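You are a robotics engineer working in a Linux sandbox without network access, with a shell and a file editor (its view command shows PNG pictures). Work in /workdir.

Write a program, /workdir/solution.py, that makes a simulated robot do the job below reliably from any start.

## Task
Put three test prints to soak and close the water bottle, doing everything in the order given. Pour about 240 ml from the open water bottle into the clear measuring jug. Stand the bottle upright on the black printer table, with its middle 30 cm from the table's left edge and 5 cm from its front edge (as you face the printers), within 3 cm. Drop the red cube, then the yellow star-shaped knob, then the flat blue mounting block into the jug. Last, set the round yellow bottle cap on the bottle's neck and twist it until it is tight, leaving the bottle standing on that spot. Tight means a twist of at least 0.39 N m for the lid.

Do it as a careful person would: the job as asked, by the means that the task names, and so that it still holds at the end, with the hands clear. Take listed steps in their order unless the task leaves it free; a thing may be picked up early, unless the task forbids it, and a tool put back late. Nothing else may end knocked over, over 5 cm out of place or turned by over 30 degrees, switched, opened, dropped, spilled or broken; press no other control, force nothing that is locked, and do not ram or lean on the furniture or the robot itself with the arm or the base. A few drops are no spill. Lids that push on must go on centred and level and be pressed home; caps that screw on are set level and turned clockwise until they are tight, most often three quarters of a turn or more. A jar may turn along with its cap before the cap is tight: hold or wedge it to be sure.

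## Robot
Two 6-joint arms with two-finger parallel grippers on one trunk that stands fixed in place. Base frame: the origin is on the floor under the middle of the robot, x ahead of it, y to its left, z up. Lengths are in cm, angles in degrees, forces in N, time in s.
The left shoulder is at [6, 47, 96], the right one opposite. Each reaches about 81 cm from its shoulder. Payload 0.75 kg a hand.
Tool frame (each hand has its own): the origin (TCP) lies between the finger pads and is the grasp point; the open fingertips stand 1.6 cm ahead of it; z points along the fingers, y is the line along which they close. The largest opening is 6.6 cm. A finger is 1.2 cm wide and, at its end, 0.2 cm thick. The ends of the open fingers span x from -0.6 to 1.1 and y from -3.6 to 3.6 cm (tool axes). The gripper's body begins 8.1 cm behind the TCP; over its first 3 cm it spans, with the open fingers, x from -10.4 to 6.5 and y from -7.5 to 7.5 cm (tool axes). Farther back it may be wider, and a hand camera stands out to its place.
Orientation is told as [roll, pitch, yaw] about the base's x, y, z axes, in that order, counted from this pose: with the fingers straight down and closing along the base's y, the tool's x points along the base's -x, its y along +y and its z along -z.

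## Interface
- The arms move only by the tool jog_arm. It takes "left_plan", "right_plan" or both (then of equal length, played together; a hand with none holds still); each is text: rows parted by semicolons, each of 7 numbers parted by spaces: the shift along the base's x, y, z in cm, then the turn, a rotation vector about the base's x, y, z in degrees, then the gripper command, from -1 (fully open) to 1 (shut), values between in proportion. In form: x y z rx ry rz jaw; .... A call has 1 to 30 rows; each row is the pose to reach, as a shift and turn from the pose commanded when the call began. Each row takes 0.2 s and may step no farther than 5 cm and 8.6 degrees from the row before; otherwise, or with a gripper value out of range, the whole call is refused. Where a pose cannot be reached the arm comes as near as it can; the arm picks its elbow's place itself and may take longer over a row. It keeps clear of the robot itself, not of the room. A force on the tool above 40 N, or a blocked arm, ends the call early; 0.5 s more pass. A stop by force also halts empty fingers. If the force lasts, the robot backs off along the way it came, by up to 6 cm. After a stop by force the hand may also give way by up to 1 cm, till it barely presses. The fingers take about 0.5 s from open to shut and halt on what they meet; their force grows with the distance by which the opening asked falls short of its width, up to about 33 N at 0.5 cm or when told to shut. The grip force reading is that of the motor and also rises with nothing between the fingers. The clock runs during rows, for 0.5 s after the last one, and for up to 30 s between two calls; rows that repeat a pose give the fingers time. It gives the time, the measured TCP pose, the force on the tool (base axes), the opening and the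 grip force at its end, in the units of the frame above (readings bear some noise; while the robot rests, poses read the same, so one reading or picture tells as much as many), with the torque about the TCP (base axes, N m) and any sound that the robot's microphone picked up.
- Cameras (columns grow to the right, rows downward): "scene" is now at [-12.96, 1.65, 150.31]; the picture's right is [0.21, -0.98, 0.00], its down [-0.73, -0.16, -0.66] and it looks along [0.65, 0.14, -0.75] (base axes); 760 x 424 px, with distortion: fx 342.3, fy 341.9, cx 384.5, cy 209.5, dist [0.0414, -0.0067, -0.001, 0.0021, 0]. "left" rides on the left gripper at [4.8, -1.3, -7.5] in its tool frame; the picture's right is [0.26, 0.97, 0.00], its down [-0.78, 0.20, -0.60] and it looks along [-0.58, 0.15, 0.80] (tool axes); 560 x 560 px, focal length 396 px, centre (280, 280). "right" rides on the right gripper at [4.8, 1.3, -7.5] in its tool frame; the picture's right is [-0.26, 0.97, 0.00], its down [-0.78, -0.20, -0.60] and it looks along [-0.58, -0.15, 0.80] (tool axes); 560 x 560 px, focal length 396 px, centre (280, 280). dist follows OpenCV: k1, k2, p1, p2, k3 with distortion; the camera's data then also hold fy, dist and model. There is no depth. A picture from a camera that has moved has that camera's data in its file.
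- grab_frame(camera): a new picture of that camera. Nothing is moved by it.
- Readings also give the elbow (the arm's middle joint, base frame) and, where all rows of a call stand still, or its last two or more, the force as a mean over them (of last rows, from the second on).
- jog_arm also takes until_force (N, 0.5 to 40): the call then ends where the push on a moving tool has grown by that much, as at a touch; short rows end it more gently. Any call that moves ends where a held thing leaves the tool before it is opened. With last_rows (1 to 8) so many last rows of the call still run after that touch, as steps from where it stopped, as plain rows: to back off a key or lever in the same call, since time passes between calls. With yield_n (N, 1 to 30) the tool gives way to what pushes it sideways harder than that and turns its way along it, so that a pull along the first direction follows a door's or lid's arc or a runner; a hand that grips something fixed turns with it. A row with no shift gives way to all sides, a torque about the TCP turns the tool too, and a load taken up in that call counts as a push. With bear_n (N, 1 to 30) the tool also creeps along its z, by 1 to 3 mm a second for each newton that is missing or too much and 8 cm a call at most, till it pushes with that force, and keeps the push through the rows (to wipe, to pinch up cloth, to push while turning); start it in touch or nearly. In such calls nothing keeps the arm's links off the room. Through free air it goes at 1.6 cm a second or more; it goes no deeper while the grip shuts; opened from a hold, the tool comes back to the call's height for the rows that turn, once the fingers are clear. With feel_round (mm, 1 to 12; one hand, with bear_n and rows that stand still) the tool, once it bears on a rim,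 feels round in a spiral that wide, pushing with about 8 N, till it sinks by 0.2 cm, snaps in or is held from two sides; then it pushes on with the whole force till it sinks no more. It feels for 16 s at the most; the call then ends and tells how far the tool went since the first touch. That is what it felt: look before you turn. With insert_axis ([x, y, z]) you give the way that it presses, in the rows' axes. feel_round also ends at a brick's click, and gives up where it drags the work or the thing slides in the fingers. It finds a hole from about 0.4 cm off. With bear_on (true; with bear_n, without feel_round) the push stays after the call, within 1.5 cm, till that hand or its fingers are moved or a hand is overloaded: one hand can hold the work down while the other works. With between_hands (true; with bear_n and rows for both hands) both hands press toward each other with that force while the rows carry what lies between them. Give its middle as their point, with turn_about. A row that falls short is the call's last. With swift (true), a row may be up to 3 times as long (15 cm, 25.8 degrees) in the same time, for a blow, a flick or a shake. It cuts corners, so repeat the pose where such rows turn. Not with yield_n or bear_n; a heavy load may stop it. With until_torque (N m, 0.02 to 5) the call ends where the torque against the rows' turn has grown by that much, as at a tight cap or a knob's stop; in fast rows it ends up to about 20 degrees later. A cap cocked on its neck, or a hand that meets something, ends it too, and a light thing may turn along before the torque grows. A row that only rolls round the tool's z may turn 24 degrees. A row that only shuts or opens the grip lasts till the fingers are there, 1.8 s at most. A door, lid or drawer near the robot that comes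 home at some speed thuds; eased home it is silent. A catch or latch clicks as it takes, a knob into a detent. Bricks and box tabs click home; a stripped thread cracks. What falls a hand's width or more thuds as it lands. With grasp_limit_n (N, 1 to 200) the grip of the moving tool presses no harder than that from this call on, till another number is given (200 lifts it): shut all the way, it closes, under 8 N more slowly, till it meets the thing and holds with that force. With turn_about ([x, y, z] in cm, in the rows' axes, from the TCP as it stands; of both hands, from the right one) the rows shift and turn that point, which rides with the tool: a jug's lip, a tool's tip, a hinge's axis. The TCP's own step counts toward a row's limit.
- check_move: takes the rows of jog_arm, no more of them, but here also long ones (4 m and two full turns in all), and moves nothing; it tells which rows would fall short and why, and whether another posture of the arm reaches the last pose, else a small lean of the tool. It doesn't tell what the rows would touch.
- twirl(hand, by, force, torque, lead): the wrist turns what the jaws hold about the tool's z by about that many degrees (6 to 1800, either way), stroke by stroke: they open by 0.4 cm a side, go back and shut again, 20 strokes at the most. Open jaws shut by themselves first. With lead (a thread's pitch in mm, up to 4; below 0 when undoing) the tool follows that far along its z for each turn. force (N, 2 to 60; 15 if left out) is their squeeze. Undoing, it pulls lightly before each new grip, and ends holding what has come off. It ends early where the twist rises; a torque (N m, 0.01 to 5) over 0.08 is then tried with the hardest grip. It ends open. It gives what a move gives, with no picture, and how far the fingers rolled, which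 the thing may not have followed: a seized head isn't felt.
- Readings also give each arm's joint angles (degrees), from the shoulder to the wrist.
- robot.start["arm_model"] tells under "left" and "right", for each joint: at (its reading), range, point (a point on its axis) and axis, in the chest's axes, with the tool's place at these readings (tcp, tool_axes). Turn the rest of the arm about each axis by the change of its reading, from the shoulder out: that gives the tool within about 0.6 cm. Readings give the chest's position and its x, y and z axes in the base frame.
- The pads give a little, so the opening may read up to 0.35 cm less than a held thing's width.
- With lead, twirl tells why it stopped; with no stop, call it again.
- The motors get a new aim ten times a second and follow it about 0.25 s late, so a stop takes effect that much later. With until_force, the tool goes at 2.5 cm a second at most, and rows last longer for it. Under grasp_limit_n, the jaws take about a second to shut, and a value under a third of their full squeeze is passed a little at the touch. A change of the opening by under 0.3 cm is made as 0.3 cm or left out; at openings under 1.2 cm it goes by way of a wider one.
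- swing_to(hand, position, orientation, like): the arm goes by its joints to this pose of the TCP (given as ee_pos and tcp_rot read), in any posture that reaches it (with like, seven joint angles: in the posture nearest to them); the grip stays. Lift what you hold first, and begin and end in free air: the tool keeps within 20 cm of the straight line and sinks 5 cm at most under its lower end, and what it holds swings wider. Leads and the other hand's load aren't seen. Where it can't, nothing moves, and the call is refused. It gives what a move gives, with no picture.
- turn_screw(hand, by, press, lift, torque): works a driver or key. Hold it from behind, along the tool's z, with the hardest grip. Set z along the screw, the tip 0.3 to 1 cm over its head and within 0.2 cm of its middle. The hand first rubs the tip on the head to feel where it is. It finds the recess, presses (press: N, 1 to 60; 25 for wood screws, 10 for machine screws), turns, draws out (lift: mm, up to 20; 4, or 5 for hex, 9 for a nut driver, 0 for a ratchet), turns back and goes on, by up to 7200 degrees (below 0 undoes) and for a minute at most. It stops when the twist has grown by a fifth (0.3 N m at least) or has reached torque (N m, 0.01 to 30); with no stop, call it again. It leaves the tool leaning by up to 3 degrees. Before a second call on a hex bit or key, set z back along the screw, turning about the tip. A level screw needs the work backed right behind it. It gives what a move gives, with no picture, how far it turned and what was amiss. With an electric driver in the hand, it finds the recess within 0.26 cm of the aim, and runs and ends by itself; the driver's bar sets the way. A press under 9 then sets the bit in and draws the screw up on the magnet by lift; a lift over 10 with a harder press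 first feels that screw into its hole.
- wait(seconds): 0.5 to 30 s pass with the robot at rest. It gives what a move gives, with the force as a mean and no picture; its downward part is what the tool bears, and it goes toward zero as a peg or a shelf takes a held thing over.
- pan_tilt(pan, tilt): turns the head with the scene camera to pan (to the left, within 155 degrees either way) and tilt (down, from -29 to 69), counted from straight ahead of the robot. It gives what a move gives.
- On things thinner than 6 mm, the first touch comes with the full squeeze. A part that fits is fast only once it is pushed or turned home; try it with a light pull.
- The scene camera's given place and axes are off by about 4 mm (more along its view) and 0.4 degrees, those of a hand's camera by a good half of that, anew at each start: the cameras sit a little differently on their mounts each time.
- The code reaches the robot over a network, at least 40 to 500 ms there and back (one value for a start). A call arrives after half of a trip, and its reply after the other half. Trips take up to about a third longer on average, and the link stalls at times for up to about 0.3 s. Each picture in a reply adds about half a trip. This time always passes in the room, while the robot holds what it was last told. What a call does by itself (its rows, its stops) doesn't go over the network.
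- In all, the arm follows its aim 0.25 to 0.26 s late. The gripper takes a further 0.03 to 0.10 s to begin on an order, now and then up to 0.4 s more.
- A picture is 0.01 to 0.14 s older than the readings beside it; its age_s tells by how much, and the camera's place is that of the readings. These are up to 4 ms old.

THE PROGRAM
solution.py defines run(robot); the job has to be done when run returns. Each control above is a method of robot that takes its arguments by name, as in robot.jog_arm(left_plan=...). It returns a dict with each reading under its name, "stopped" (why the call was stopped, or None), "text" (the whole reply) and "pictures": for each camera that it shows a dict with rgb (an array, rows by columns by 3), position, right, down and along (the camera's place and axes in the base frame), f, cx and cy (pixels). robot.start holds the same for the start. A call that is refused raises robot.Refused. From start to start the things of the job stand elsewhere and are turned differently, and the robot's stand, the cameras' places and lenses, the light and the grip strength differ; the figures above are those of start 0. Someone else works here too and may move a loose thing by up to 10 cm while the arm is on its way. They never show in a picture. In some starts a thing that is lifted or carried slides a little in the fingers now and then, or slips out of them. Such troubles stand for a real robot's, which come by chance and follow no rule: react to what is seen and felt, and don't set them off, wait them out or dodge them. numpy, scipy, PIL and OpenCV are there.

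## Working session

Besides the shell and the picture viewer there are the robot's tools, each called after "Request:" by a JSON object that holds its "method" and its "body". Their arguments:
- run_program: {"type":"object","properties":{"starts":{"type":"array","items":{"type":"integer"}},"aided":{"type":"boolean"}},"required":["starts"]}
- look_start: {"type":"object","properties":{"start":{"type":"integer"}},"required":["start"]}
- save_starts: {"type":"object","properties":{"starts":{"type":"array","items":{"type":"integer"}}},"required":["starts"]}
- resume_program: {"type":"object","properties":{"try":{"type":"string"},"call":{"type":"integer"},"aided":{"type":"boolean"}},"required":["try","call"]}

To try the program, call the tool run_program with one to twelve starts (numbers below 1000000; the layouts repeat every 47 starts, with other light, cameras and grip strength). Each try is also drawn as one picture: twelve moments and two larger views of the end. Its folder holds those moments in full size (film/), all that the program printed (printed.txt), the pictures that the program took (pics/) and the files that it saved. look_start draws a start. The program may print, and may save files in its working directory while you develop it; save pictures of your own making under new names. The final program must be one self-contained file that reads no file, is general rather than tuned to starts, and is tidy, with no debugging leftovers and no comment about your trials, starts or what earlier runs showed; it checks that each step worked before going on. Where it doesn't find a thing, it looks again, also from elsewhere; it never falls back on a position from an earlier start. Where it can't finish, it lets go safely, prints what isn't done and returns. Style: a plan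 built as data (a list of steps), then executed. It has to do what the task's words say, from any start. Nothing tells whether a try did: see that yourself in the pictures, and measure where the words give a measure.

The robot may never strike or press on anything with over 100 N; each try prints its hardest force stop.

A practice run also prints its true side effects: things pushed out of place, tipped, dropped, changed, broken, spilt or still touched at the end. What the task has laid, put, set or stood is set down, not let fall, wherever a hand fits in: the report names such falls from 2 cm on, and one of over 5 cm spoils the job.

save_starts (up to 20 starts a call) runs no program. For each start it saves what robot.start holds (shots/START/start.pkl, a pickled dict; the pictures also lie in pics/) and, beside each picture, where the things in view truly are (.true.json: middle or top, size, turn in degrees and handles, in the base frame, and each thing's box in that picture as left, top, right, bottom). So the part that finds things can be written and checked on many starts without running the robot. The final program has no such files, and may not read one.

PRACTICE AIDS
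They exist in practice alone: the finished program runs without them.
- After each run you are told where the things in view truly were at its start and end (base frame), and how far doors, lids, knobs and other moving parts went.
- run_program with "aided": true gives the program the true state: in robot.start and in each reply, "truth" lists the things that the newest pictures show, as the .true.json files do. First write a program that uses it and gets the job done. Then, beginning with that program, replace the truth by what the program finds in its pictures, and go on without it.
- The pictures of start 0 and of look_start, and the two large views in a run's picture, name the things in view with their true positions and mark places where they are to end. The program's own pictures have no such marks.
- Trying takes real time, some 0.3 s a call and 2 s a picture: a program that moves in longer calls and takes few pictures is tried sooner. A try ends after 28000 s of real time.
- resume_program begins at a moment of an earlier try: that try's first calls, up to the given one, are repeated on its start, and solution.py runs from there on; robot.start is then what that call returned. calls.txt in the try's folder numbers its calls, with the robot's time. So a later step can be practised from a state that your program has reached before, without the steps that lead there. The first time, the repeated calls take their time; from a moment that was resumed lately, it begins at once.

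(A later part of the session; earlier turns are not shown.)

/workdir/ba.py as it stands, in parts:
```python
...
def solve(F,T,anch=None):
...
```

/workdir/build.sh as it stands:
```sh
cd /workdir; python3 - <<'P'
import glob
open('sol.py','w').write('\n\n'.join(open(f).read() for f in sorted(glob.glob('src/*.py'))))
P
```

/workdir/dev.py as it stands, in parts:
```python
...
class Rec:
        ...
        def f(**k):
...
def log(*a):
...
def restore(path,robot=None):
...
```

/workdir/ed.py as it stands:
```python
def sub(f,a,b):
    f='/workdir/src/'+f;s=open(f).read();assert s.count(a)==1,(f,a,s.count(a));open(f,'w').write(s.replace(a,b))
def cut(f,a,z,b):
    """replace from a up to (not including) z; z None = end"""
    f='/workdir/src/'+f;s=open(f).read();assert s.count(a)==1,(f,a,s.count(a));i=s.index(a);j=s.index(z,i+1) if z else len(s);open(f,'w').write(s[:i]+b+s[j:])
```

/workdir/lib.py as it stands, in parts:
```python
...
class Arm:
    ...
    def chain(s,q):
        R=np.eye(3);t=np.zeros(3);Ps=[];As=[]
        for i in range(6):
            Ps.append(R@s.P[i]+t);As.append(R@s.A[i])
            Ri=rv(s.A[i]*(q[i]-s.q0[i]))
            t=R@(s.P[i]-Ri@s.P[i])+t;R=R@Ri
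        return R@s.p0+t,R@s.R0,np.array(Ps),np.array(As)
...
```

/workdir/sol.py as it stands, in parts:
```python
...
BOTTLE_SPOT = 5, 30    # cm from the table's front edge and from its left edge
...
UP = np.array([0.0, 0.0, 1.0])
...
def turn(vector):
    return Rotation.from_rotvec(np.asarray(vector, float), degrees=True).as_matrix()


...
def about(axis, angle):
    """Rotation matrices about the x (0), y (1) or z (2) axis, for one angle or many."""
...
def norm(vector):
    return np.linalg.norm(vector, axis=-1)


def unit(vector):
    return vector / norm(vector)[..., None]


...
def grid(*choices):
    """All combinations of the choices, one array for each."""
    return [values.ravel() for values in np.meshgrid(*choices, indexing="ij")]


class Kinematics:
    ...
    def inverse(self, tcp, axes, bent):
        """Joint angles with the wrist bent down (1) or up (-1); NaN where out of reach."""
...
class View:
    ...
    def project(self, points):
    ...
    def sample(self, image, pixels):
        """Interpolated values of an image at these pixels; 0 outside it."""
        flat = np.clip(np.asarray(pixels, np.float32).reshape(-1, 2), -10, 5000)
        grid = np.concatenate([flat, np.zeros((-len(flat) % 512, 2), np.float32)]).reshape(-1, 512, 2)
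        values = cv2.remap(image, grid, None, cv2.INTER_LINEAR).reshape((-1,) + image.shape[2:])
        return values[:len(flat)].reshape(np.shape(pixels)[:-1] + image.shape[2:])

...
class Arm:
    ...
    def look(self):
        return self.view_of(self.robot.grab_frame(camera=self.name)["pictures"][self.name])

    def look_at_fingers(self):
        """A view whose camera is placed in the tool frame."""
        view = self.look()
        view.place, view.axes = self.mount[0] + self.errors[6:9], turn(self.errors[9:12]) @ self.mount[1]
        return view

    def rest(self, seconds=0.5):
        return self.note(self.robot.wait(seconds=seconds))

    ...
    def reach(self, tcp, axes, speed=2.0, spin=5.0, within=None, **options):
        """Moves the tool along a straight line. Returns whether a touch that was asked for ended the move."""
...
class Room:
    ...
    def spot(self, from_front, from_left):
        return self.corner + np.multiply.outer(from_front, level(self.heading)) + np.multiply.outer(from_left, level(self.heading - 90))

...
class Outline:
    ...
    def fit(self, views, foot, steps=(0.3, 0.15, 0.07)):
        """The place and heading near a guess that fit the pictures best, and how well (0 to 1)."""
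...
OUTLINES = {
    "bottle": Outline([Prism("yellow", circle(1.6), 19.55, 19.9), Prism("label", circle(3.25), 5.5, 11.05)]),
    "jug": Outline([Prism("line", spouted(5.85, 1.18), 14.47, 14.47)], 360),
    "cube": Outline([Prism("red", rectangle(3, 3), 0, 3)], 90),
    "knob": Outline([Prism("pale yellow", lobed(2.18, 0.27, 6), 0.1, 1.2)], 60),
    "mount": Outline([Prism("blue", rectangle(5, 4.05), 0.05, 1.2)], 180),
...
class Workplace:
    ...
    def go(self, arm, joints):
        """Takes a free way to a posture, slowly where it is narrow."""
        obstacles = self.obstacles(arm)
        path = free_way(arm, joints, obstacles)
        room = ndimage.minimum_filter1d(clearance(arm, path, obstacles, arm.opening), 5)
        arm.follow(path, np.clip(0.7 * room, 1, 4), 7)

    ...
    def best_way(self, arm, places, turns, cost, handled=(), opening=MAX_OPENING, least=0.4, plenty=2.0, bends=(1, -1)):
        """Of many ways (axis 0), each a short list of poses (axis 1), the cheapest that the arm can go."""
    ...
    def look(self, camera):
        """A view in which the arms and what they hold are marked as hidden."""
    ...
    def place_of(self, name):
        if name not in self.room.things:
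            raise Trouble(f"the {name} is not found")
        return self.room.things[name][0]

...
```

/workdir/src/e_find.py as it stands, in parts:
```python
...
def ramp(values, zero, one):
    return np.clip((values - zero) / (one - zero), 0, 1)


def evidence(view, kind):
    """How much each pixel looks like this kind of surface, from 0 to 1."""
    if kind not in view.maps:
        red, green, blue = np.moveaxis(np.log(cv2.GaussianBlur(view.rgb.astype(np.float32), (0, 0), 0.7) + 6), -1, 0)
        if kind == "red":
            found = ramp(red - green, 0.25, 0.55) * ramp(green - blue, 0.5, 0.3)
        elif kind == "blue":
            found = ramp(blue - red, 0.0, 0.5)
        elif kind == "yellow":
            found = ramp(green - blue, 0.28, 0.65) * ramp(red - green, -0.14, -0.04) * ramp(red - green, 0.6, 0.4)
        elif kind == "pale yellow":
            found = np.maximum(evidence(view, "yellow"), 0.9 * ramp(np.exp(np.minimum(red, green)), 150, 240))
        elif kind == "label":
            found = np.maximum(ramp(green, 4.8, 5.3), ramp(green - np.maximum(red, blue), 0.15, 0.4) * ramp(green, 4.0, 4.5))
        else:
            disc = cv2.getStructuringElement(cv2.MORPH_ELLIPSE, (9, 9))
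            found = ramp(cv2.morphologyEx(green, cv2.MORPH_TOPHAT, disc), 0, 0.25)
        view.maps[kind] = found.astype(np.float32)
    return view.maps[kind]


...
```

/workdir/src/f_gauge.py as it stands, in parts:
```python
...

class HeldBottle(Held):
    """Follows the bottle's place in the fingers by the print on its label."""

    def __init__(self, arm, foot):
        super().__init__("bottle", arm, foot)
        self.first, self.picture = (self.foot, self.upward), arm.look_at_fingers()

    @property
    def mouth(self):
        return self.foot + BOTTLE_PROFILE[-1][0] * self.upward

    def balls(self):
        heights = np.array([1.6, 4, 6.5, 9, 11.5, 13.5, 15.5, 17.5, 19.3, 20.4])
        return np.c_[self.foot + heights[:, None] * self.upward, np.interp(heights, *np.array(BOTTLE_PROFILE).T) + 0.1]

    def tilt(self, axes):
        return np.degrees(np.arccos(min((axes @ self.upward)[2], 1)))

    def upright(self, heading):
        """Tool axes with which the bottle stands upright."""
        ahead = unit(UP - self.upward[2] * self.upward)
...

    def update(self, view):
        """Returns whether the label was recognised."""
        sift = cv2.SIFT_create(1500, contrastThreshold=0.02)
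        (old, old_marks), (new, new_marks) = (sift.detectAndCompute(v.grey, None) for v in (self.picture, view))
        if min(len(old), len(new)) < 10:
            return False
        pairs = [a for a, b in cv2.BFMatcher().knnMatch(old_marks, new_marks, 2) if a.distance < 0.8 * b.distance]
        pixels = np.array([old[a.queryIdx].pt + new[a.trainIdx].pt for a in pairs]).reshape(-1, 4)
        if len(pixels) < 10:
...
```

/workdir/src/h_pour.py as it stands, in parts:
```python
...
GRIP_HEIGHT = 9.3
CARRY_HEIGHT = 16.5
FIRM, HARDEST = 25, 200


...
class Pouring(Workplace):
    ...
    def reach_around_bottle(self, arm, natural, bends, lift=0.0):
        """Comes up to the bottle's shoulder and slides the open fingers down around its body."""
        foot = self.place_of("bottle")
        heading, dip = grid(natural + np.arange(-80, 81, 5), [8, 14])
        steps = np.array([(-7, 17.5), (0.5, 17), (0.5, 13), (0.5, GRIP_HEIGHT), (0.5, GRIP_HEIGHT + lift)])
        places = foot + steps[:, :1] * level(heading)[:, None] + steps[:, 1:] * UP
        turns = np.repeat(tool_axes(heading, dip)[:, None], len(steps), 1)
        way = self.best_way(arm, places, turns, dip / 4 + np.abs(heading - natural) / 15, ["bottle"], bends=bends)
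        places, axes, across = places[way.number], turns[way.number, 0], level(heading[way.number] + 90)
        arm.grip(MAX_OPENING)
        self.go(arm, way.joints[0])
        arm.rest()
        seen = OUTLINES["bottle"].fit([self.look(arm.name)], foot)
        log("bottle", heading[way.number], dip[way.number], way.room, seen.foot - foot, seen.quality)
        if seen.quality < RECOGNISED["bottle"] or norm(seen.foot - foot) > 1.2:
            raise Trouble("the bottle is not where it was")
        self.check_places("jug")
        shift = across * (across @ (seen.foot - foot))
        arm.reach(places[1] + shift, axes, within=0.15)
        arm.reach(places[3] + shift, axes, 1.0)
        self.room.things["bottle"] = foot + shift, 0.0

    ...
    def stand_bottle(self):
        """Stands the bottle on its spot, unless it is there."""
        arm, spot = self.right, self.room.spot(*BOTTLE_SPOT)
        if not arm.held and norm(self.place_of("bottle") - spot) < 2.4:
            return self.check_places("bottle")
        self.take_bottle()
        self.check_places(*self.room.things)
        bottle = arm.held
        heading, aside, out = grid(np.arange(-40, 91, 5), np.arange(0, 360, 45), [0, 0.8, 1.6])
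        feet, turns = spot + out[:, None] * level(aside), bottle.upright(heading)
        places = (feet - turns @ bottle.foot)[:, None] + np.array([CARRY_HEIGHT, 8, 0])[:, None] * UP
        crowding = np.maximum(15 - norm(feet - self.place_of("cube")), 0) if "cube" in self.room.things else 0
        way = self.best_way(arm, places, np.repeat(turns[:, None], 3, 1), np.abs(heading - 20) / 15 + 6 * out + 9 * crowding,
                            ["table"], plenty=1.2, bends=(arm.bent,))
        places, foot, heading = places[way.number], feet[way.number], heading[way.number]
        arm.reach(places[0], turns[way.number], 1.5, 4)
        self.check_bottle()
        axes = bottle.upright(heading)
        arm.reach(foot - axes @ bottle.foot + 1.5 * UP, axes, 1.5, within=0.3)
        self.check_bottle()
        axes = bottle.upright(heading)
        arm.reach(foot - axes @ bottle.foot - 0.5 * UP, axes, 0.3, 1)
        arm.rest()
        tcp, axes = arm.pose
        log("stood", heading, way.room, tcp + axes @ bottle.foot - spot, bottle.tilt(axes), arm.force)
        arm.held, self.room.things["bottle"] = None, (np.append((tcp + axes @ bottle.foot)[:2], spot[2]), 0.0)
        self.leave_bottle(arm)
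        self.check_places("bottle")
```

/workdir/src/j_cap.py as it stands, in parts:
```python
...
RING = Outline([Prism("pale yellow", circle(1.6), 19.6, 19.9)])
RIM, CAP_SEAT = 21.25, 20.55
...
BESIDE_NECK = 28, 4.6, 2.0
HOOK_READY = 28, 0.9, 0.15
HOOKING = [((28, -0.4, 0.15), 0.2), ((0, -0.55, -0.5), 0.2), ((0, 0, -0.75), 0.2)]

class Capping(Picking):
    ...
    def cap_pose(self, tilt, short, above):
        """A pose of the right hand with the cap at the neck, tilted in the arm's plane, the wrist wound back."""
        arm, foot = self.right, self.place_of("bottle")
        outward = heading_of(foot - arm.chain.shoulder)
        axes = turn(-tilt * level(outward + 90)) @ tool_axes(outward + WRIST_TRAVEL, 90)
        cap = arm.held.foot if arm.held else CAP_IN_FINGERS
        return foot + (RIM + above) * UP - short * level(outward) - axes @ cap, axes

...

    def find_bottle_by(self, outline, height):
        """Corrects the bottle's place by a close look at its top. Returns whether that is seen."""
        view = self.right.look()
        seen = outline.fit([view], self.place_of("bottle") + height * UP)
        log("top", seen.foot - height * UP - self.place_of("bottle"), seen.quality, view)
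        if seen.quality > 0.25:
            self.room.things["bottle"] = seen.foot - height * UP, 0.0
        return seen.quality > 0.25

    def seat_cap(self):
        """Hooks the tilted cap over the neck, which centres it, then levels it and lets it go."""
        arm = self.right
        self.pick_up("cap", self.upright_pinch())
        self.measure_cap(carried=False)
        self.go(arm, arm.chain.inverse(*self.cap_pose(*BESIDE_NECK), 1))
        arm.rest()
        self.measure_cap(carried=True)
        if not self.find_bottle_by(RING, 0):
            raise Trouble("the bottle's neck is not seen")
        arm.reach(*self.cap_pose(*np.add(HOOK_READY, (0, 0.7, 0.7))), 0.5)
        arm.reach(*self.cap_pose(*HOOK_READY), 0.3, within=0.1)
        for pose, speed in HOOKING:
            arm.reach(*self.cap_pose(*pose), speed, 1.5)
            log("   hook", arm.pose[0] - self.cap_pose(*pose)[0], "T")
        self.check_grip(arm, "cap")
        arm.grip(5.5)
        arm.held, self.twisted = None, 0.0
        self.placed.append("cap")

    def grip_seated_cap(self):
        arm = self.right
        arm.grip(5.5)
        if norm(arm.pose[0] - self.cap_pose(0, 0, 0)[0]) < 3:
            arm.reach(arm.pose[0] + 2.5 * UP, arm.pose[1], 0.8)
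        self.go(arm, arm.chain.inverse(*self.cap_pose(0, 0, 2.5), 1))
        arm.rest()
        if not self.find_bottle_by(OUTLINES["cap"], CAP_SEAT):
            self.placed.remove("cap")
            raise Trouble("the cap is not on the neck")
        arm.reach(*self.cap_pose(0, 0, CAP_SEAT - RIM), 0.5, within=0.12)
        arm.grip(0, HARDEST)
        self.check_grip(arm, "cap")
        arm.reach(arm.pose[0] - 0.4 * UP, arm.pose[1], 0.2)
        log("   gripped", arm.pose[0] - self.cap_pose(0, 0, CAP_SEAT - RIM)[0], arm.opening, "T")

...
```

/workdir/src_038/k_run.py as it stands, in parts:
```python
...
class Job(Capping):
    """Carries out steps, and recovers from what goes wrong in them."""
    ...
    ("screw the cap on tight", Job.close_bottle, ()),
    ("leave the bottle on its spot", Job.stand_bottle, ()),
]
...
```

View /workdir/v/a.png

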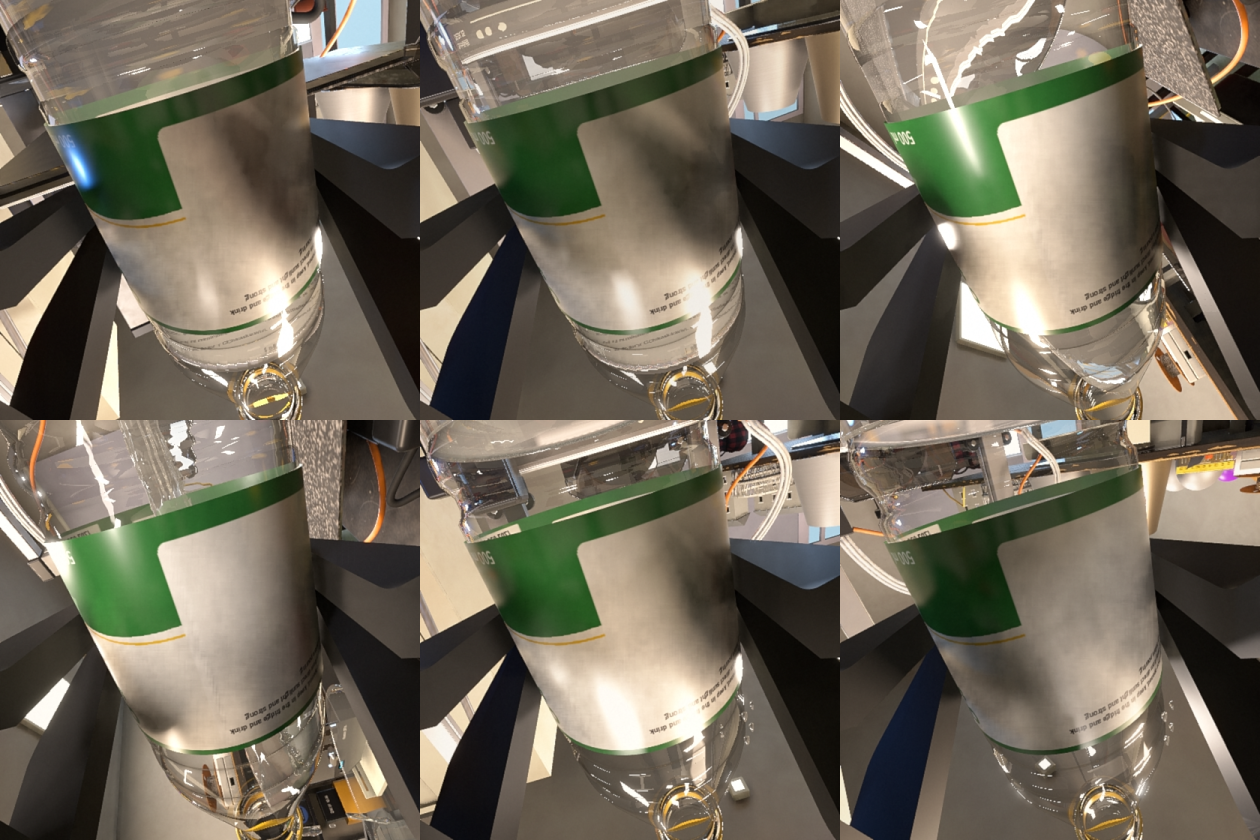

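```bash
cd /workdir; export OMP_NUM_THREADS=1 OPENBLAS_NUM_THREADS=1; python3 - <<'P'
from ed import *
sub('e_find.py','''        elif kind == "label":''','''        elif kind == "green":
            found = ramp(green - np.maximum(red, blue), 0.05, 0.3)
        elif kind == "label":''')
cut('f_gauge.py','class HeldBottle','    @property','''class HeldBottle(Held):
    """Follows the bottle's place in the fingers by the green pattern of its label."""

    LEEWAY = np.array([1.0, 0.1, 0.5, 3.0, 8.0, 1.0])

    def __init__(self, arm, foot):
        super().__init__("bottle", arm, foot)
        self.first, self.picture, self.slid = (self.foot, self.upward), arm.look_at_fingers(), np.zeros(6)
        angle, height = grid(np.arange(-50, 51, 2.5), np.arange(5, 11.6, 0.1))
        facing = unit(np.cross(self.upward, np.cross(self.picture.place - self.foot, self.upward)))
        self.label = self.foot + height[:, None] * self.upward + 3.2 * turn(angle[:, None] * self.upward) @ facing

''')
cut('f_gauge.py','    def update(self, view):',None,'''    def align(self, view, slid, blurs):
        """Improves a guess at how far the bottle has slid and turned. Returns it with the label's mismatch there."""
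        for blur in blurs:
            before, now = (cv2.GaussianBlur(evidence(v, "green"), (0, 0), blur) for v in (self.picture, view))
            pattern = view.sample(before, self.picture.project(self.label))

            def miss(trial):
                return view.sample(now, view.project(self.label @ turn(trial[3:]).T + trial[:3])) - pattern

            for _ in range(5):
                slope = np.array([miss(slid + step) - miss(slid - step) for step in np.diag([0.03] * 3 + [0.3] * 3)])
                slope /= 2 * np.repeat([0.03, 0.3], 3)[:, None]
                weighted = slope / (0.2 ** 2 + miss(slid) ** 2) / (10 * blur)
                slid = slid - np.linalg.solve(weighted @ slope.T + np.diag(self.LEEWAY ** -2),
                                              weighted @ miss(slid) + slid / self.LEEWAY ** 2)
        return np.abs(miss(slid)).mean() / pattern.std(), slid

    def update(self, view):
        """Returns whether the label was recognised."""
        guesses = self.slid + np.array([[x, 0, 0, 0, y, 0] for x, y in ((0, 0), (-1, 0), (1, 0), (0, -10), (0, 10))])
        _, rough = min((self.align(view, guess, (16, 8)) for guess in guesses), key=lambda result: result[0])
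        mismatch, slid = self.align(view, rough, (4, 2))
        log("slid", slid, mismatch)
        if mismatch < 0.4:
            self.slid, turned = slid, turn(slid[3:])
            self.foot, self.upward = turned @ self.first[0] + slid[:3], turned @ self.first[1]
        return mismatch < 0.4
''')
P
sh build.sh; cat > e34.py <<'P'
from dev import *
import glob,sys
rng=np.random.default_rng(0)
def withrgb(v,rgb):
    w=copy.copy(v);w.rgb=rgb;w.maps={};return w
def slide(b,v,ch):
    R=turn(ch[3:]);foot,up=R@b.first[0]+ch[:3],R@b.first[1]
    px=np.stack(np.meshgrid(np.arange(560),np.arange(560)),-1).astype(float)
    rays=v.rays(px);st=v.place-foot
    ac,of=np.cross(rays,up),np.cross(st,up);ne=-(ac@of)/norm(ac)**2
    ins=3.2**2-norm(of+ne[...,None]*ac)**2
    p=v.place+rays*(ne-np.sqrt(np.maximum(ins,0))/norm(ac))[...,None]
    old=v.project((p-ch[:3])@R)
    return withrgb(v,np.where((ins>0)[...,None],v.sample(v.rgb,old),90).astype(np.uint8))
for d in sys.argv[1:]:
    sts=sorted(glob.glob(f'runs/{d}/state*.pkl'),key=lambda f:int(f.split('state')[1][:-4]))
    J=[j for j in map(lambda s:restore(s[5:]),sts) if j.right.held and j.right.held.name=='bottle'][0]
    old=J.right.held
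    class A:
        pose=(np.zeros(3),np.eye(3));look_at_fingers=lambda:old.picture
    b=copy.copy(old);b.slid=np.zeros(6);b.foot,b.upward=b.first
    angle, height = grid(np.arange(-50, 51, 2.5), np.arange(5, 11.6, 0.1))
    facing = unit(np.cross(b.upward, np.cross(b.picture.place - b.foot, b.upward)))
    b.label = b.foot + height[:, None] * b.upward + 3.2 * turn(angle[:, None] * b.upward) @ facing
    fs=sorted(glob.glob(f'runs/{d}/pics/*_right.png'));ims=[cv2.imread(f)[...,::-1].copy() for f in fs]
    i0=int(np.argmin([np.abs(i.astype(int)-old.picture.rgb).mean() for i in ims]))
    print(d)
    for im in ims[i0+1:i0+18:2]:
        out=[];sol.log=lambda *a:out.append(a[1:])
        v=withrgb(b.picture,im);c=copy.copy(b);t=time.process_time();c.update(v);t=time.process_time()-t
        ch=rng.uniform(-1,1,6)*[1.5,0,.4,2,14,0];c2=copy.copy(b);c2.update(slide(b,v,ch))
        print(' ',out[0][0],f'{out[0][1]:.2f} | {ch[[0,4]]} err',out[1][0]-ch-out[0][0],f'{out[1][1]:.2f}')
print(t)
P
python3 e34.py 039_start37 039_start41 039_start17 039_start33 026_start6
```

```text
039_start37
  [ 0.04 -0.01 -0.03  0.41 -0.51 -0.02] 0.07 | [0.41 8.77] err [-0.02 -0.01  0.02  0.1  -0.13 -0.06] 0.07
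  [ 0.09  0.   -0.05  0.19  0.06  0.28] 0.08 | [0.32 8.84] err [-0.1   0.01  0.04 -1.76 -0.96 -0.31] 0.08
  [ 0.18  0.01 -0.08  0.54  1.15  0.27] 0.17 | [ 1.07 10.17] err [-0.38 -0.02 -0.2   0.31 -6.15 -0.32] 0.21
  [ 0.16  0.04 -0.07  0.04  0.82  0.32] 0.12 | [-0.6   4.78] err [ 0.02 -0.   -0.01  0.23 -0.24 -0.13] 0.12
  [ 0.18  0.03 -0.08  0.12  1.16  0.41] 0.14 | [0.35 5.2 ] err [-0.08  0.03 -0.12 -1.48 -1.9  -0.01] 0.16
  [ 0.12 -0.   -0.08  0.65 -0.23  0.01] 0.12 | [0.57 0.71] err [ 0.01  0.03  0.   -1.9   0.3   0.02] 0.11
  [ 0.04  0.   -0.02  0.37 -0.43 -0.15] 0.10 | [-0.04  2.  ] err [ 0.01 -0.   -0.01  0.01  0.02  0.06] 0.10
  [0. 0. 0. 0. 0. 0.] 0.32 | [ 0.28 -7.64] err [-0.28  0.    0.09 -1.56  7.64  0.  ] 0.32
  [-0.01  0.    0.    0.08  0.01  0.  ] 0.32 | [-1.25 10.54] err [  1.26  -0.    -0.23   0.98 -10.57  -0.  ] 0.32
039_start41
  [-0.   -0.   -0.01 -0.02 -0.34  0.09] 0.14 | [-0.49 -7.54] err [ 0.25  0.02  0.21 -0.73  4.53  0.33] 0.17
  [ 0.01  0.   -0.02  0.08 -0.28  0.11] 0.20 | [-0.29 -5.64] err [0.32 0.02 0.21 0.02 5.41 0.09] 0.20
  [0.26 0.02 0.08 0.21 3.52 0.44] 0.20 | [-0.9   3.62] err [ 0.05  0.   -0.07  1.02 -0.32  0.03] 0.19
  [0.28 0.03 0.09 0.29 3.78 0.22] 0.25 | [-0.18  3.37] err [-0.19 -0.   -0.13  0.21 -3.21 -0.08] 0.26
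  [ 0.09  0.   -0.03  0.81  0.78  0.4 ] 0.24 | [1.35 0.82] err [-0.42 -0.01 -0.18  0.03 -3.66 -0.32] 0.37
  [ 0.11  0.03 -0.06  0.72  0.79  0.25] 0.30 | [ -0.26 -10.78] err [ 0.62 -0.03 -0.06 -1.07  9.97 -0.14] 0.34
  [ 0.09  0.02 -0.05  0.7   0.62  0.17] 0.27 | [ 1.28 13.47] err [-0.58 -0.02 -0.07 -1.69 -7.82 -0.41] 0.31
  [ 0.88  0.02 -0.08  0.12 -0.47  0.12] 0.31 | [-1.05 -0.56] err [ 0.18  0.   -0.22 -0.82 -1.56 -0.04] 0.29
  [ 0.1  -0.   -0.02 -0.1   0.1  -0.01] 0.28 | [ 0.91 -1.6 ] err [-0.97  0.    0.17 -0.    2.01  0.01] 0.29
039_start17
  [-0.02 -0.   -0.02 -0.1  -1.07 -0.01] 0.10 | [-1.38  6.14] err [ 0.8   0.04 -0.32  3.66 -0.31  0.08] 0.38
  [-0.03 -0.01 -0.03 -0.01 -1.22 -0.08] 0.15 | [0.77 9.56] err [-0.48 -0.02 -0.26  0.4  -7.08 -0.24] 0.17
  [ 0.08  0.02 -0.05  0.48  0.04  0.16] 0.18 | [-0.47 -6.75] err [ 0.37 -0.02 -0.13 -0.7   4.32 -0.28] 0.24
  [ 0.11  0.03 -0.06  0.51  0.25  0.35] 0.18 | [1.16 2.41] err [-0.39 -0.05  0.09  1.17 -5.06 -0.54] 0.26
  [ 0.09  0.03 -0.06  0.33 -0.    0.28] 0.19 | [0.93 8.91] err [-2.61 -0.01  0.38  0.7  -7.9  -0.26] 0.30
  [ 0.09  0.03 -0.07  0.38 -0.04  0.33] 0.20 | [1.38 9.75] err [-0.54 -0.   -0.26 -0.28 -8.26 -0.58] 0.24
  [ 0.02 -0.   -0.04  0.31 -0.58 -0.04] 0.23 | [-0.28 -2.37] err [ 0.41 -0.01  0.33 -0.6   6.45  0.04] 0.24
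  [ 0.04  0.01 -0.04  0.21 -0.38  0.01] 0.17 | [-1.47 -6.33] err [ 0.53  0.01  0.34 -0.2   7.66  0.16] 0.20
  [ 0.38  0.   -0.03  0.04 -1.55  0.04] 0.28 | [ 1.33 -3.34] err [-1.71 -0.   -0.26  1.73  4.89 -0.04] 0.25
039_start33
  [-0.04 -0.03 -0.02  0.41 -1.56  0.  ] 0.13 | [-0.03 -6.44] err [ 0.11  0.03 -0.04  0.2   1.18  0.12] 0.13
  [-0.03 -0.02 -0.04  0.38 -1.44  0.03] 0.17 | [ 1.14 -5.15] err [-0.03 -0.01  0.04 -2.73  6.53  0.02] 0.37
  [ 0.07  0.02 -0.05  0.32 -0.27  0.01] 0.20 | [ 1.14 11.92] err [-0.54  0.02 -0.22 -1.16 -8.19 -0.06] 0.22
  [ 0.07  0.01 -0.05  0.29 -0.34  0.19] 0.21 | [1.08 6.01] err [-0.12 -0.02 -0.   -0.16 -1.5  -0.16] 0.22
  [ 0.09  0.01 -0.07  0.29 -0.14  0.26] 0.25 | [-0.31 -8.56] err [ 0.29  0.02  0.03 -0.75  4.26  0.23] 0.27
  [ 0.07  0.01 -0.06  0.18 -0.36  0.16] 0.25 | [  0.07 -13.82] err [ 0.57 -0.01 -0.25 -0.77 10.68 -0.21] 0.30
  [ 0.06  0.   -0.06  0.52 -0.56  0.12] 0.23 | [1.43 4.83] err [-0.24 -0.05 -0.01 -0.09 -3.48 -0.29] 0.24
  [ 0.11  0.01 -0.07  0.55 -0.06  0.11] 0.19 | [ 0.23 -0.  ] err [ 0.03 -0.01 -0.02  0.43  0.33  0.01] 0.19
  [ 0.1  -0.    0.08  0.03  0.16  0.01] 0.27 | [ -0.97 -11.54] err [ 1.05  0.01  0.28 -0.63 11.15  0.04] 0.26
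026_start6
  [ 0.09 -0.   -0.06 -0.32  0.04  0.04] 0.07 | [ 1.12 11.63] err [-0.37 -0.02 -0.29  0.4  -5.98 -0.37] 0.13
  [ 0.14 -0.01 -0.08 -0.39  0.4   0.14] 0.09 | [-1.28 -0.1 ] err [ 0.26  0.01 -0.11 -0.98  1.75 -0.05] 0.10
  [ 0.36 -0.02 -0.17 -0.38  2.64 -0.13] 0.14 | [0.52 0.21] err [-0.05 -0.    0.01  0.16  0.03  0.01] 0.14
  [ 0.29 -0.   -0.14 -0.57  1.92 -0.05] 0.13 | [-1.22 -0.31] err [ 0.38  0.04  0.13 -1.34  3.97  0.35] 0.13
  [ 0.27 -0.   -0.14 -0.55  1.72 -0.  ] 0.15 | [-0.95  8.78] err [ 0.09 -0.   -0.06 -0.06 -0.5   0.05] 0.16
  [ 0.23 -0.02 -0.13 -0.49  1.39  0.13] 0.16 | [ 0.47 -3.31] err [-0.05  0.01  0.03 -0.28 -0.02 -0.06] 0.16
  [ 0.21 -0.01 -0.11 -0.47  1.19 -0.01] 0.14 | [ 1.48 10.57] err [-0.41 -0.02 -0.07  1.16 -5.42 -0.3 ] 0.19
  [-0.71  0.    0.2   0.27  0.7  -0.01] 0.30 | [0.63 8.31] err [-0.51 -0.   -0.35  0.7  -8.    0.07] 0.30
  [ 0.02  0.   -0.15  0.02  0.9   0.03] 0.29 | [-0.41 -2.61] err [ 0.4   0.   -0.02  1.78  2.56 -0.03] 0.29
0.21396686000000287
```

```bash
cd /workdir; export OMP_NUM_THREADS=1 OPENBLAS_NUM_THREADS=1; python3 - <<'P'
from ed import *
sub('e_find.py','''        elif kind == "green":
            found = ramp(green - np.maximum(red, blue), 0.05, 0.3)
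''','')
cut('f_gauge.py','class HeldBottle','    @property','''def detail(view, blur):
    """The picture's edges and print at one scale, without its shading."""
    red = np.log(view.rgb[..., 0].astype(np.float32) + 10)
    return np.tanh((cv2.GaussianBlur(red, (0, 0), blur) - cv2.GaussianBlur(red, (0, 0), 2 * blur)) / 0.1)


class HeldBottle(Held):
    """Follows the bottle's place in the fingers by its label."""

    def __init__(self, arm, foot):
        super().__init__("bottle", arm, foot)
        self.first, self.picture = (self.foot, self.upward), arm.look_at_fingers()
        angle, height = grid(np.arange(-48, 49, 2), np.arange(5.5, 11.2, 0.07))
        facing = unit(np.cross(self.upward, np.cross(self.picture.place - self.foot, self.upward)))
        self.label = self.foot + height[:, None] * self.upward + 3.2 * turn(angle[:, None] * self.upward) @ facing

''')
cut('f_gauge.py','    def align(self',None,'''    def update(self, view):
        """Tries slides along the pads and turns between them, ever finer. Returns whether the label was recognised."""
        pivot, best = self.label.mean(0), np.zeros(3)
        rough = np.transpose(grid(np.arange(-2, 2.1, 0.1), 0, np.arange(-21, 22, 3)))
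        fine = np.transpose(grid(np.arange(-0.09, 0.1, 0.03), np.arange(-0.15, 0.16, 0.05), np.arange(-3, 3.1, 1)))
        for blur, changes in ((4, rough), (4, 2 * fine), (3, fine), (2, fine), (1.5, fine / 2), (1.5, fine / 4)):
            pattern = view.sample(detail(self.picture, blur), self.picture.project(self.label))
            marked = np.argsort(-np.abs(pattern))[:1600:2]
            trials = best + changes
            turns, shifts = about(1, trials[:, 2]), pivot + trials[:, :1] * [1, 0, 0] + trials[:, 1:2] * UP
            seen = view.sample(detail(view, blur), view.project((self.label[marked] - pivot) @ turns.mT + shifts[:, None]))
            likeness = unit(seen + 1e-6) @ unit(pattern[marked])
            at = np.argmax(likeness - 0.02 * norm(trials / [1, 0.3, 8]))
            best = trials[at]
        log("slid", best, likeness[at])
        if likeness[at] > 0.3:
            self.foot, self.upward = turns[at] @ (self.first[0] - pivot) + shifts[at], turns[at] @ self.first[1]
        return likeness[at] > 0.3
''')
s=open('e34.py').read()
s=s.replace("np.arange(-50, 51, 2.5), np.arange(5, 11.6, 0.1)","np.arange(-48, 49, 2), np.arange(5.5, 11.2, 0.07)").replace("[1.5,0,.4,2,14,0]","[1.3,0,.3,0,14,0]")
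s=s.replace("print(' ',out[0][0],f'{out[0][1]:.2f} | {ch[[0,4]]} err',out[1][0]-ch-out[0][0],f'{out[1][1]:.2f}')","print(' ',out[0][0],f'{out[0][1]:.2f} | {ch[[0,4]]} err foot',c2.foot-turn(ch[3:])@c.foot-ch[:3],f'ang {out[1][0][2]-out[0][0][2]-ch[4]:.1f} q {out[1][1]:.2f}')")
s=s.replace("ims[i0+1:i0+18:2]","ims[i0+1:i0+19:3]")
open('e34.py','w').write(s)
P
sh build.sh; python3 e34.py 039_start37 039_start41 039_start17 039_start33 026_start6
```

```text
039_start37
  [ 0.04  0.01 -1.  ] 0.71 | [0.36 8.77] err foot [ 0.02  0.   -0.07] ang 0.5 q 0.67
  [ 0.04  0.   -0.5 ] 0.56 | [0.28 8.84] err foot [ 0.01  0.   -0.02] ang 0.2 q 0.54
  [ 0.04  0.01 -0.75] 0.56 | [ 0.93 10.17] err foot [ 0.    0.   -0.01] ang 0.1 q 0.55
  [ 0.04  0.01 -0.75] 0.65 | [-0.52  4.78] err foot [ 0.01  0.   -0.04] ang 0.2 q 0.63
  [ 0.04  0.01 -0.75] 0.64 | [0.3 5.2] err foot [ 0.    0.   -0.01] ang 0.1 q 0.63
  [-0.23  0.1   6.25] 0.08 | [0.49 0.71] err foot [-0.5   0.    0.34] ang -5.0 q 0.07
039_start41
  [ 0.02 -0.01  0.25] 0.85 | [-0.04  2.  ] err foot [-0.02  0.    0.04] ang -0.3 q 0.85
  [0.01 0.   0.  ] 0.80 | [ 0.25 -7.64] err foot [ 0.02  0.   -0.02] ang 0.1 q 0.80
  [ 0.01  0.01 -0.5 ] 0.75 | [-1.08 10.54] err foot [ 0.02  0.   -0.08] ang 0.5 q 0.66
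  [ 0.02  0.01 -0.25] 0.72 | [-0.43 -7.54] err foot [ 0.01  0.   -0.02] ang 0.0 q 0.71
  [0.02 0.   0.  ] 0.76 | [-0.25 -5.64] err foot [-0.01  0.    0.01] ang -0.1 q 0.75
  [-1.43 -0.05  4.75] 0.05 | [-0.78  3.62] err foot [0.75 0.   0.68] ang 4.1 q 0.09
039_start17
  [ 0.05  0.   -1.  ] 0.83 | [-0.16  3.37] err foot [ 0.    0.   -0.01] ang 0.1 q 0.82
  [ 0.05  0.   -1.25] 0.53 | [1.17 0.82] err foot [-0.01  0.    0.04] ang -0.3 q 0.55
  [ 0.05  0.   -1.  ] 0.64 | [ -0.22 -10.78] err foot [ 0.55  0.   -2.02] ang 19.3 q 0.20
  [ 0.05  0.   -1.  ] 0.65 | [ 1.11 13.47] err foot [-1.01  0.    2.38] ang -6.7 q 0.10
  [ 0.05  0.   -1.  ] 0.71 | [-0.91 -0.56] err foot [ 0.04  0.   -0.05] ang 0.3 q 0.68
  [-1.45  0.31  8.75] 0.06 | [ 0.78 -1.6 ] err foot [-0.76  0.   -0.12] ang 13.6 q 0.13
039_start33
  [ 0.06  0.   -1.  ] 0.82 | [-1.19  6.14] err foot [ 0.02  0.   -0.06] ang 0.4 q 0.76
  [ 0.07 -0.02 -0.5 ] 0.65 | [0.67 9.56] err foot [-0.01  0.    0.02] ang -0.1 q 0.64
  [ 0.07 -0.02 -0.75] 0.63 | [-0.4  -6.75] err foot [ 0.54  0.   -1.48] ang 20.3 q 0.11
  [ 0.06 -0.01 -1.  ] 0.64 | [1.01 2.41] err foot [ 0.02  0.   -0.05] ang 0.3 q 0.62
  [ 0.06  0.   -1.25] 0.71 | [0.81 8.91] err foot [-0.8  -0.    1.44] ang 1.6 q 0.30
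  [-1.92 -0.01  6.75] 0.10 | [1.19 9.75] err foot [-1.17  0.    1.6 ] ang -25.8 q 0.11
026_start6
  [ 0.06  0.   -1.  ] 0.81 | [-0.24 -2.37] err foot [ 0.01  0.   -0.01] ang 0.1 q 0.81
  [ 0.06  0.   -0.75] 0.75 | [-1.27 -6.33] err foot [ 0.01  0.   -0.02] ang 0.1 q 0.74
  [ 0.06  0.   -1.  ] 0.78 | [ 1.15 -3.34] err foot [-0.49  0.   -0.01] ang -0.9 q 0.46
  [ 0.06  0.   -1.  ] 0.76 | [-0.03 -6.44] err foot [-0.02  0.    0.03] ang -0.3 q 0.75
  [ 0.06  0.   -1.  ] 0.78 | [ 0.99 -5.15] err foot [-0.03  0.    0.04] ang -0.3 q 0.75
  [ 1.7  -0.16 17.5 ] 0.10 | [ 0.99 11.92] err foot [-0.96  0.    1.81] ang -29.2 q 0.07
0.11025393999999977
```

```bash
cd /workdir; export OMP_NUM_THREADS=1 OPENBLAS_NUM_THREADS=1; python3 - <<'P'
from ed import *
sub('f_gauge.py','grid(np.arange(-2, 2.1, 0.1), 0, np.arange(-21, 22, 3))','grid(np.arange(-2, 2.1, 0.1), np.arange(-0.8, 0.9, 0.2), np.arange(-21, 22, 3))')
sub('f_gauge.py','((4, rough), (4, 2 * fine), (3, fine),','((3, rough), (3, fine),')
sub('f_gauge.py','if likeness[at] > 0.3:','if likeness[at] > 0.35:')
sub('f_gauge.py','return likeness[at] > 0.3','return likeness[at] > 0.35')
P
sh build.sh; sed -i 's/ims\[i0+1:i0+19:3\]/ims[i0+1:i0+15:2]/' e34.py; python3 e34.py 039_start37 039_start41 039_start17 039_start33 026_start6 | awk '{print}' | cut -c1-110 | grep -v "ang -\?0\.[0-6]"
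```

```text
039_start37
039_start41
039_start17
039_start33
  [ 0.06 -0.01 -1.  ] 0.63 | [ 1.15 -3.34] err foot [-0.05  0.    0.08] ang -0.7 q 0.65
026_start6
  [ 0.06 -0.   -1.  ] 0.76 | [  0.06 -13.82] err foot [-0.06  0.    0.06] ang -0.7 q 0.74
0.26454986999999974
```

```bash
cd /workdir; export OMP_NUM_THREADS=1 OPENBLAS_NUM_THREADS=1; python3 - <<'P'
from ed import *
sub('j_cap.py','HOOK_READY = 28, 0.9, 0.15','HOOK_READY = 28, 0.9, 0.3')
sub('j_cap.py','((28, -0.4, 0.15), 0.2), ((0, -0.55, -0.5), 0.2)','((28, -0.3, 0.5), 0.2), ((0, -0.4, -0.5), 0.2)')
cut('j_cap.py','    def find_bottle_by','    def seat_cap','''    def find_bottle_by(self, camera, outline, height):
        """Corrects the bottle's place by a look at its top. Returns whether that is seen."""
        view = self.look(camera) if camera == "scene" else self.right.look()
        seen = outline.fit([view], self.place_of("bottle") + height * UP)
        log("top", seen.foot - height * UP - self.place_of("bottle"), seen.quality, view)
        if seen.quality > 0.25:
            self.room.things["bottle"] = seen.foot - height * UP, 0.0
        return seen.quality > 0.25

''')
sub('j_cap.py','self.find_bottle_by(RING, 0)','self.find_bottle_by("right", RING, 0)')
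sub('j_cap.py','self.find_bottle_by(OUTLINES["cap"], CAP_SEAT)','self.find_bottle_by("right", OUTLINES["cap"], CAP_SEAT)')
cut('j_cap.py','        if norm(arm.pose[0] - self.cap_pose(0, 0, 0)[0]) < 3:','        arm.rest()','''        above, axes = self.cap_pose(0, 0, 1.6)
        if norm(arm.pose[0] - above) < 4:
            arm.reach(above, arm.pose[1], 0.8)
        self.go(arm, arm.chain.inverse(above, axes, 1))
''')
open('src/j_cap.py','a').write('''
    def leave_bottle_on_spot(self):
        if not self.right.held:
            self.find_bottle_by("scene", OUTLINES["cap"], CAP_SEAT)
        log("off spot", self.right.held or self.place_of("bottle") - self.room.spot(*BOTTLE_SPOT))
        self.stand_bottle()
''')
sub('k_run.py','("leave the bottle on its spot", Job.stand_bottle, ())','("leave the bottle on its spot", Job.leave_bottle_on_spot, ())')
cut('h_pour.py','        crowding = np','        places, foot, heading','''        cost = np.abs(heading - 20) / 15 + 6 * out + 9 * np.maximum(norm((feet - arm.chain.shoulder)[:, :2]) - EASY_REACH, 0)
        if "cube" in self.room.things:
            cost += 9 * np.maximum(15 - norm(feet - self.place_of("cube")), 0)
        way = self.best_way(arm, places, np.repeat(turns[:, None], 3, 1), cost, ["table"], plenty=1.2, bends=(arm.bent,))
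''')
sub('h_pour.py','CARRY_HEIGHT = 16.5\n','CARRY_HEIGHT = 16.5\nEASY_REACH = 50.0\n')
sub('h_pour.py','"""Stands the bottle on its spot, unless it is there."""','"""Stands the bottle on its spot, unless it is there; a little off it where that makes the next steps easier."""')
P
sh build.sh; python3 mock.py '[17,20,13,10,0,64]' v | grep -o '^[0-9]* .*sw [0-9]*\|stood[^|]*\|!.*' | paste - -
```

```text
(no output)
```

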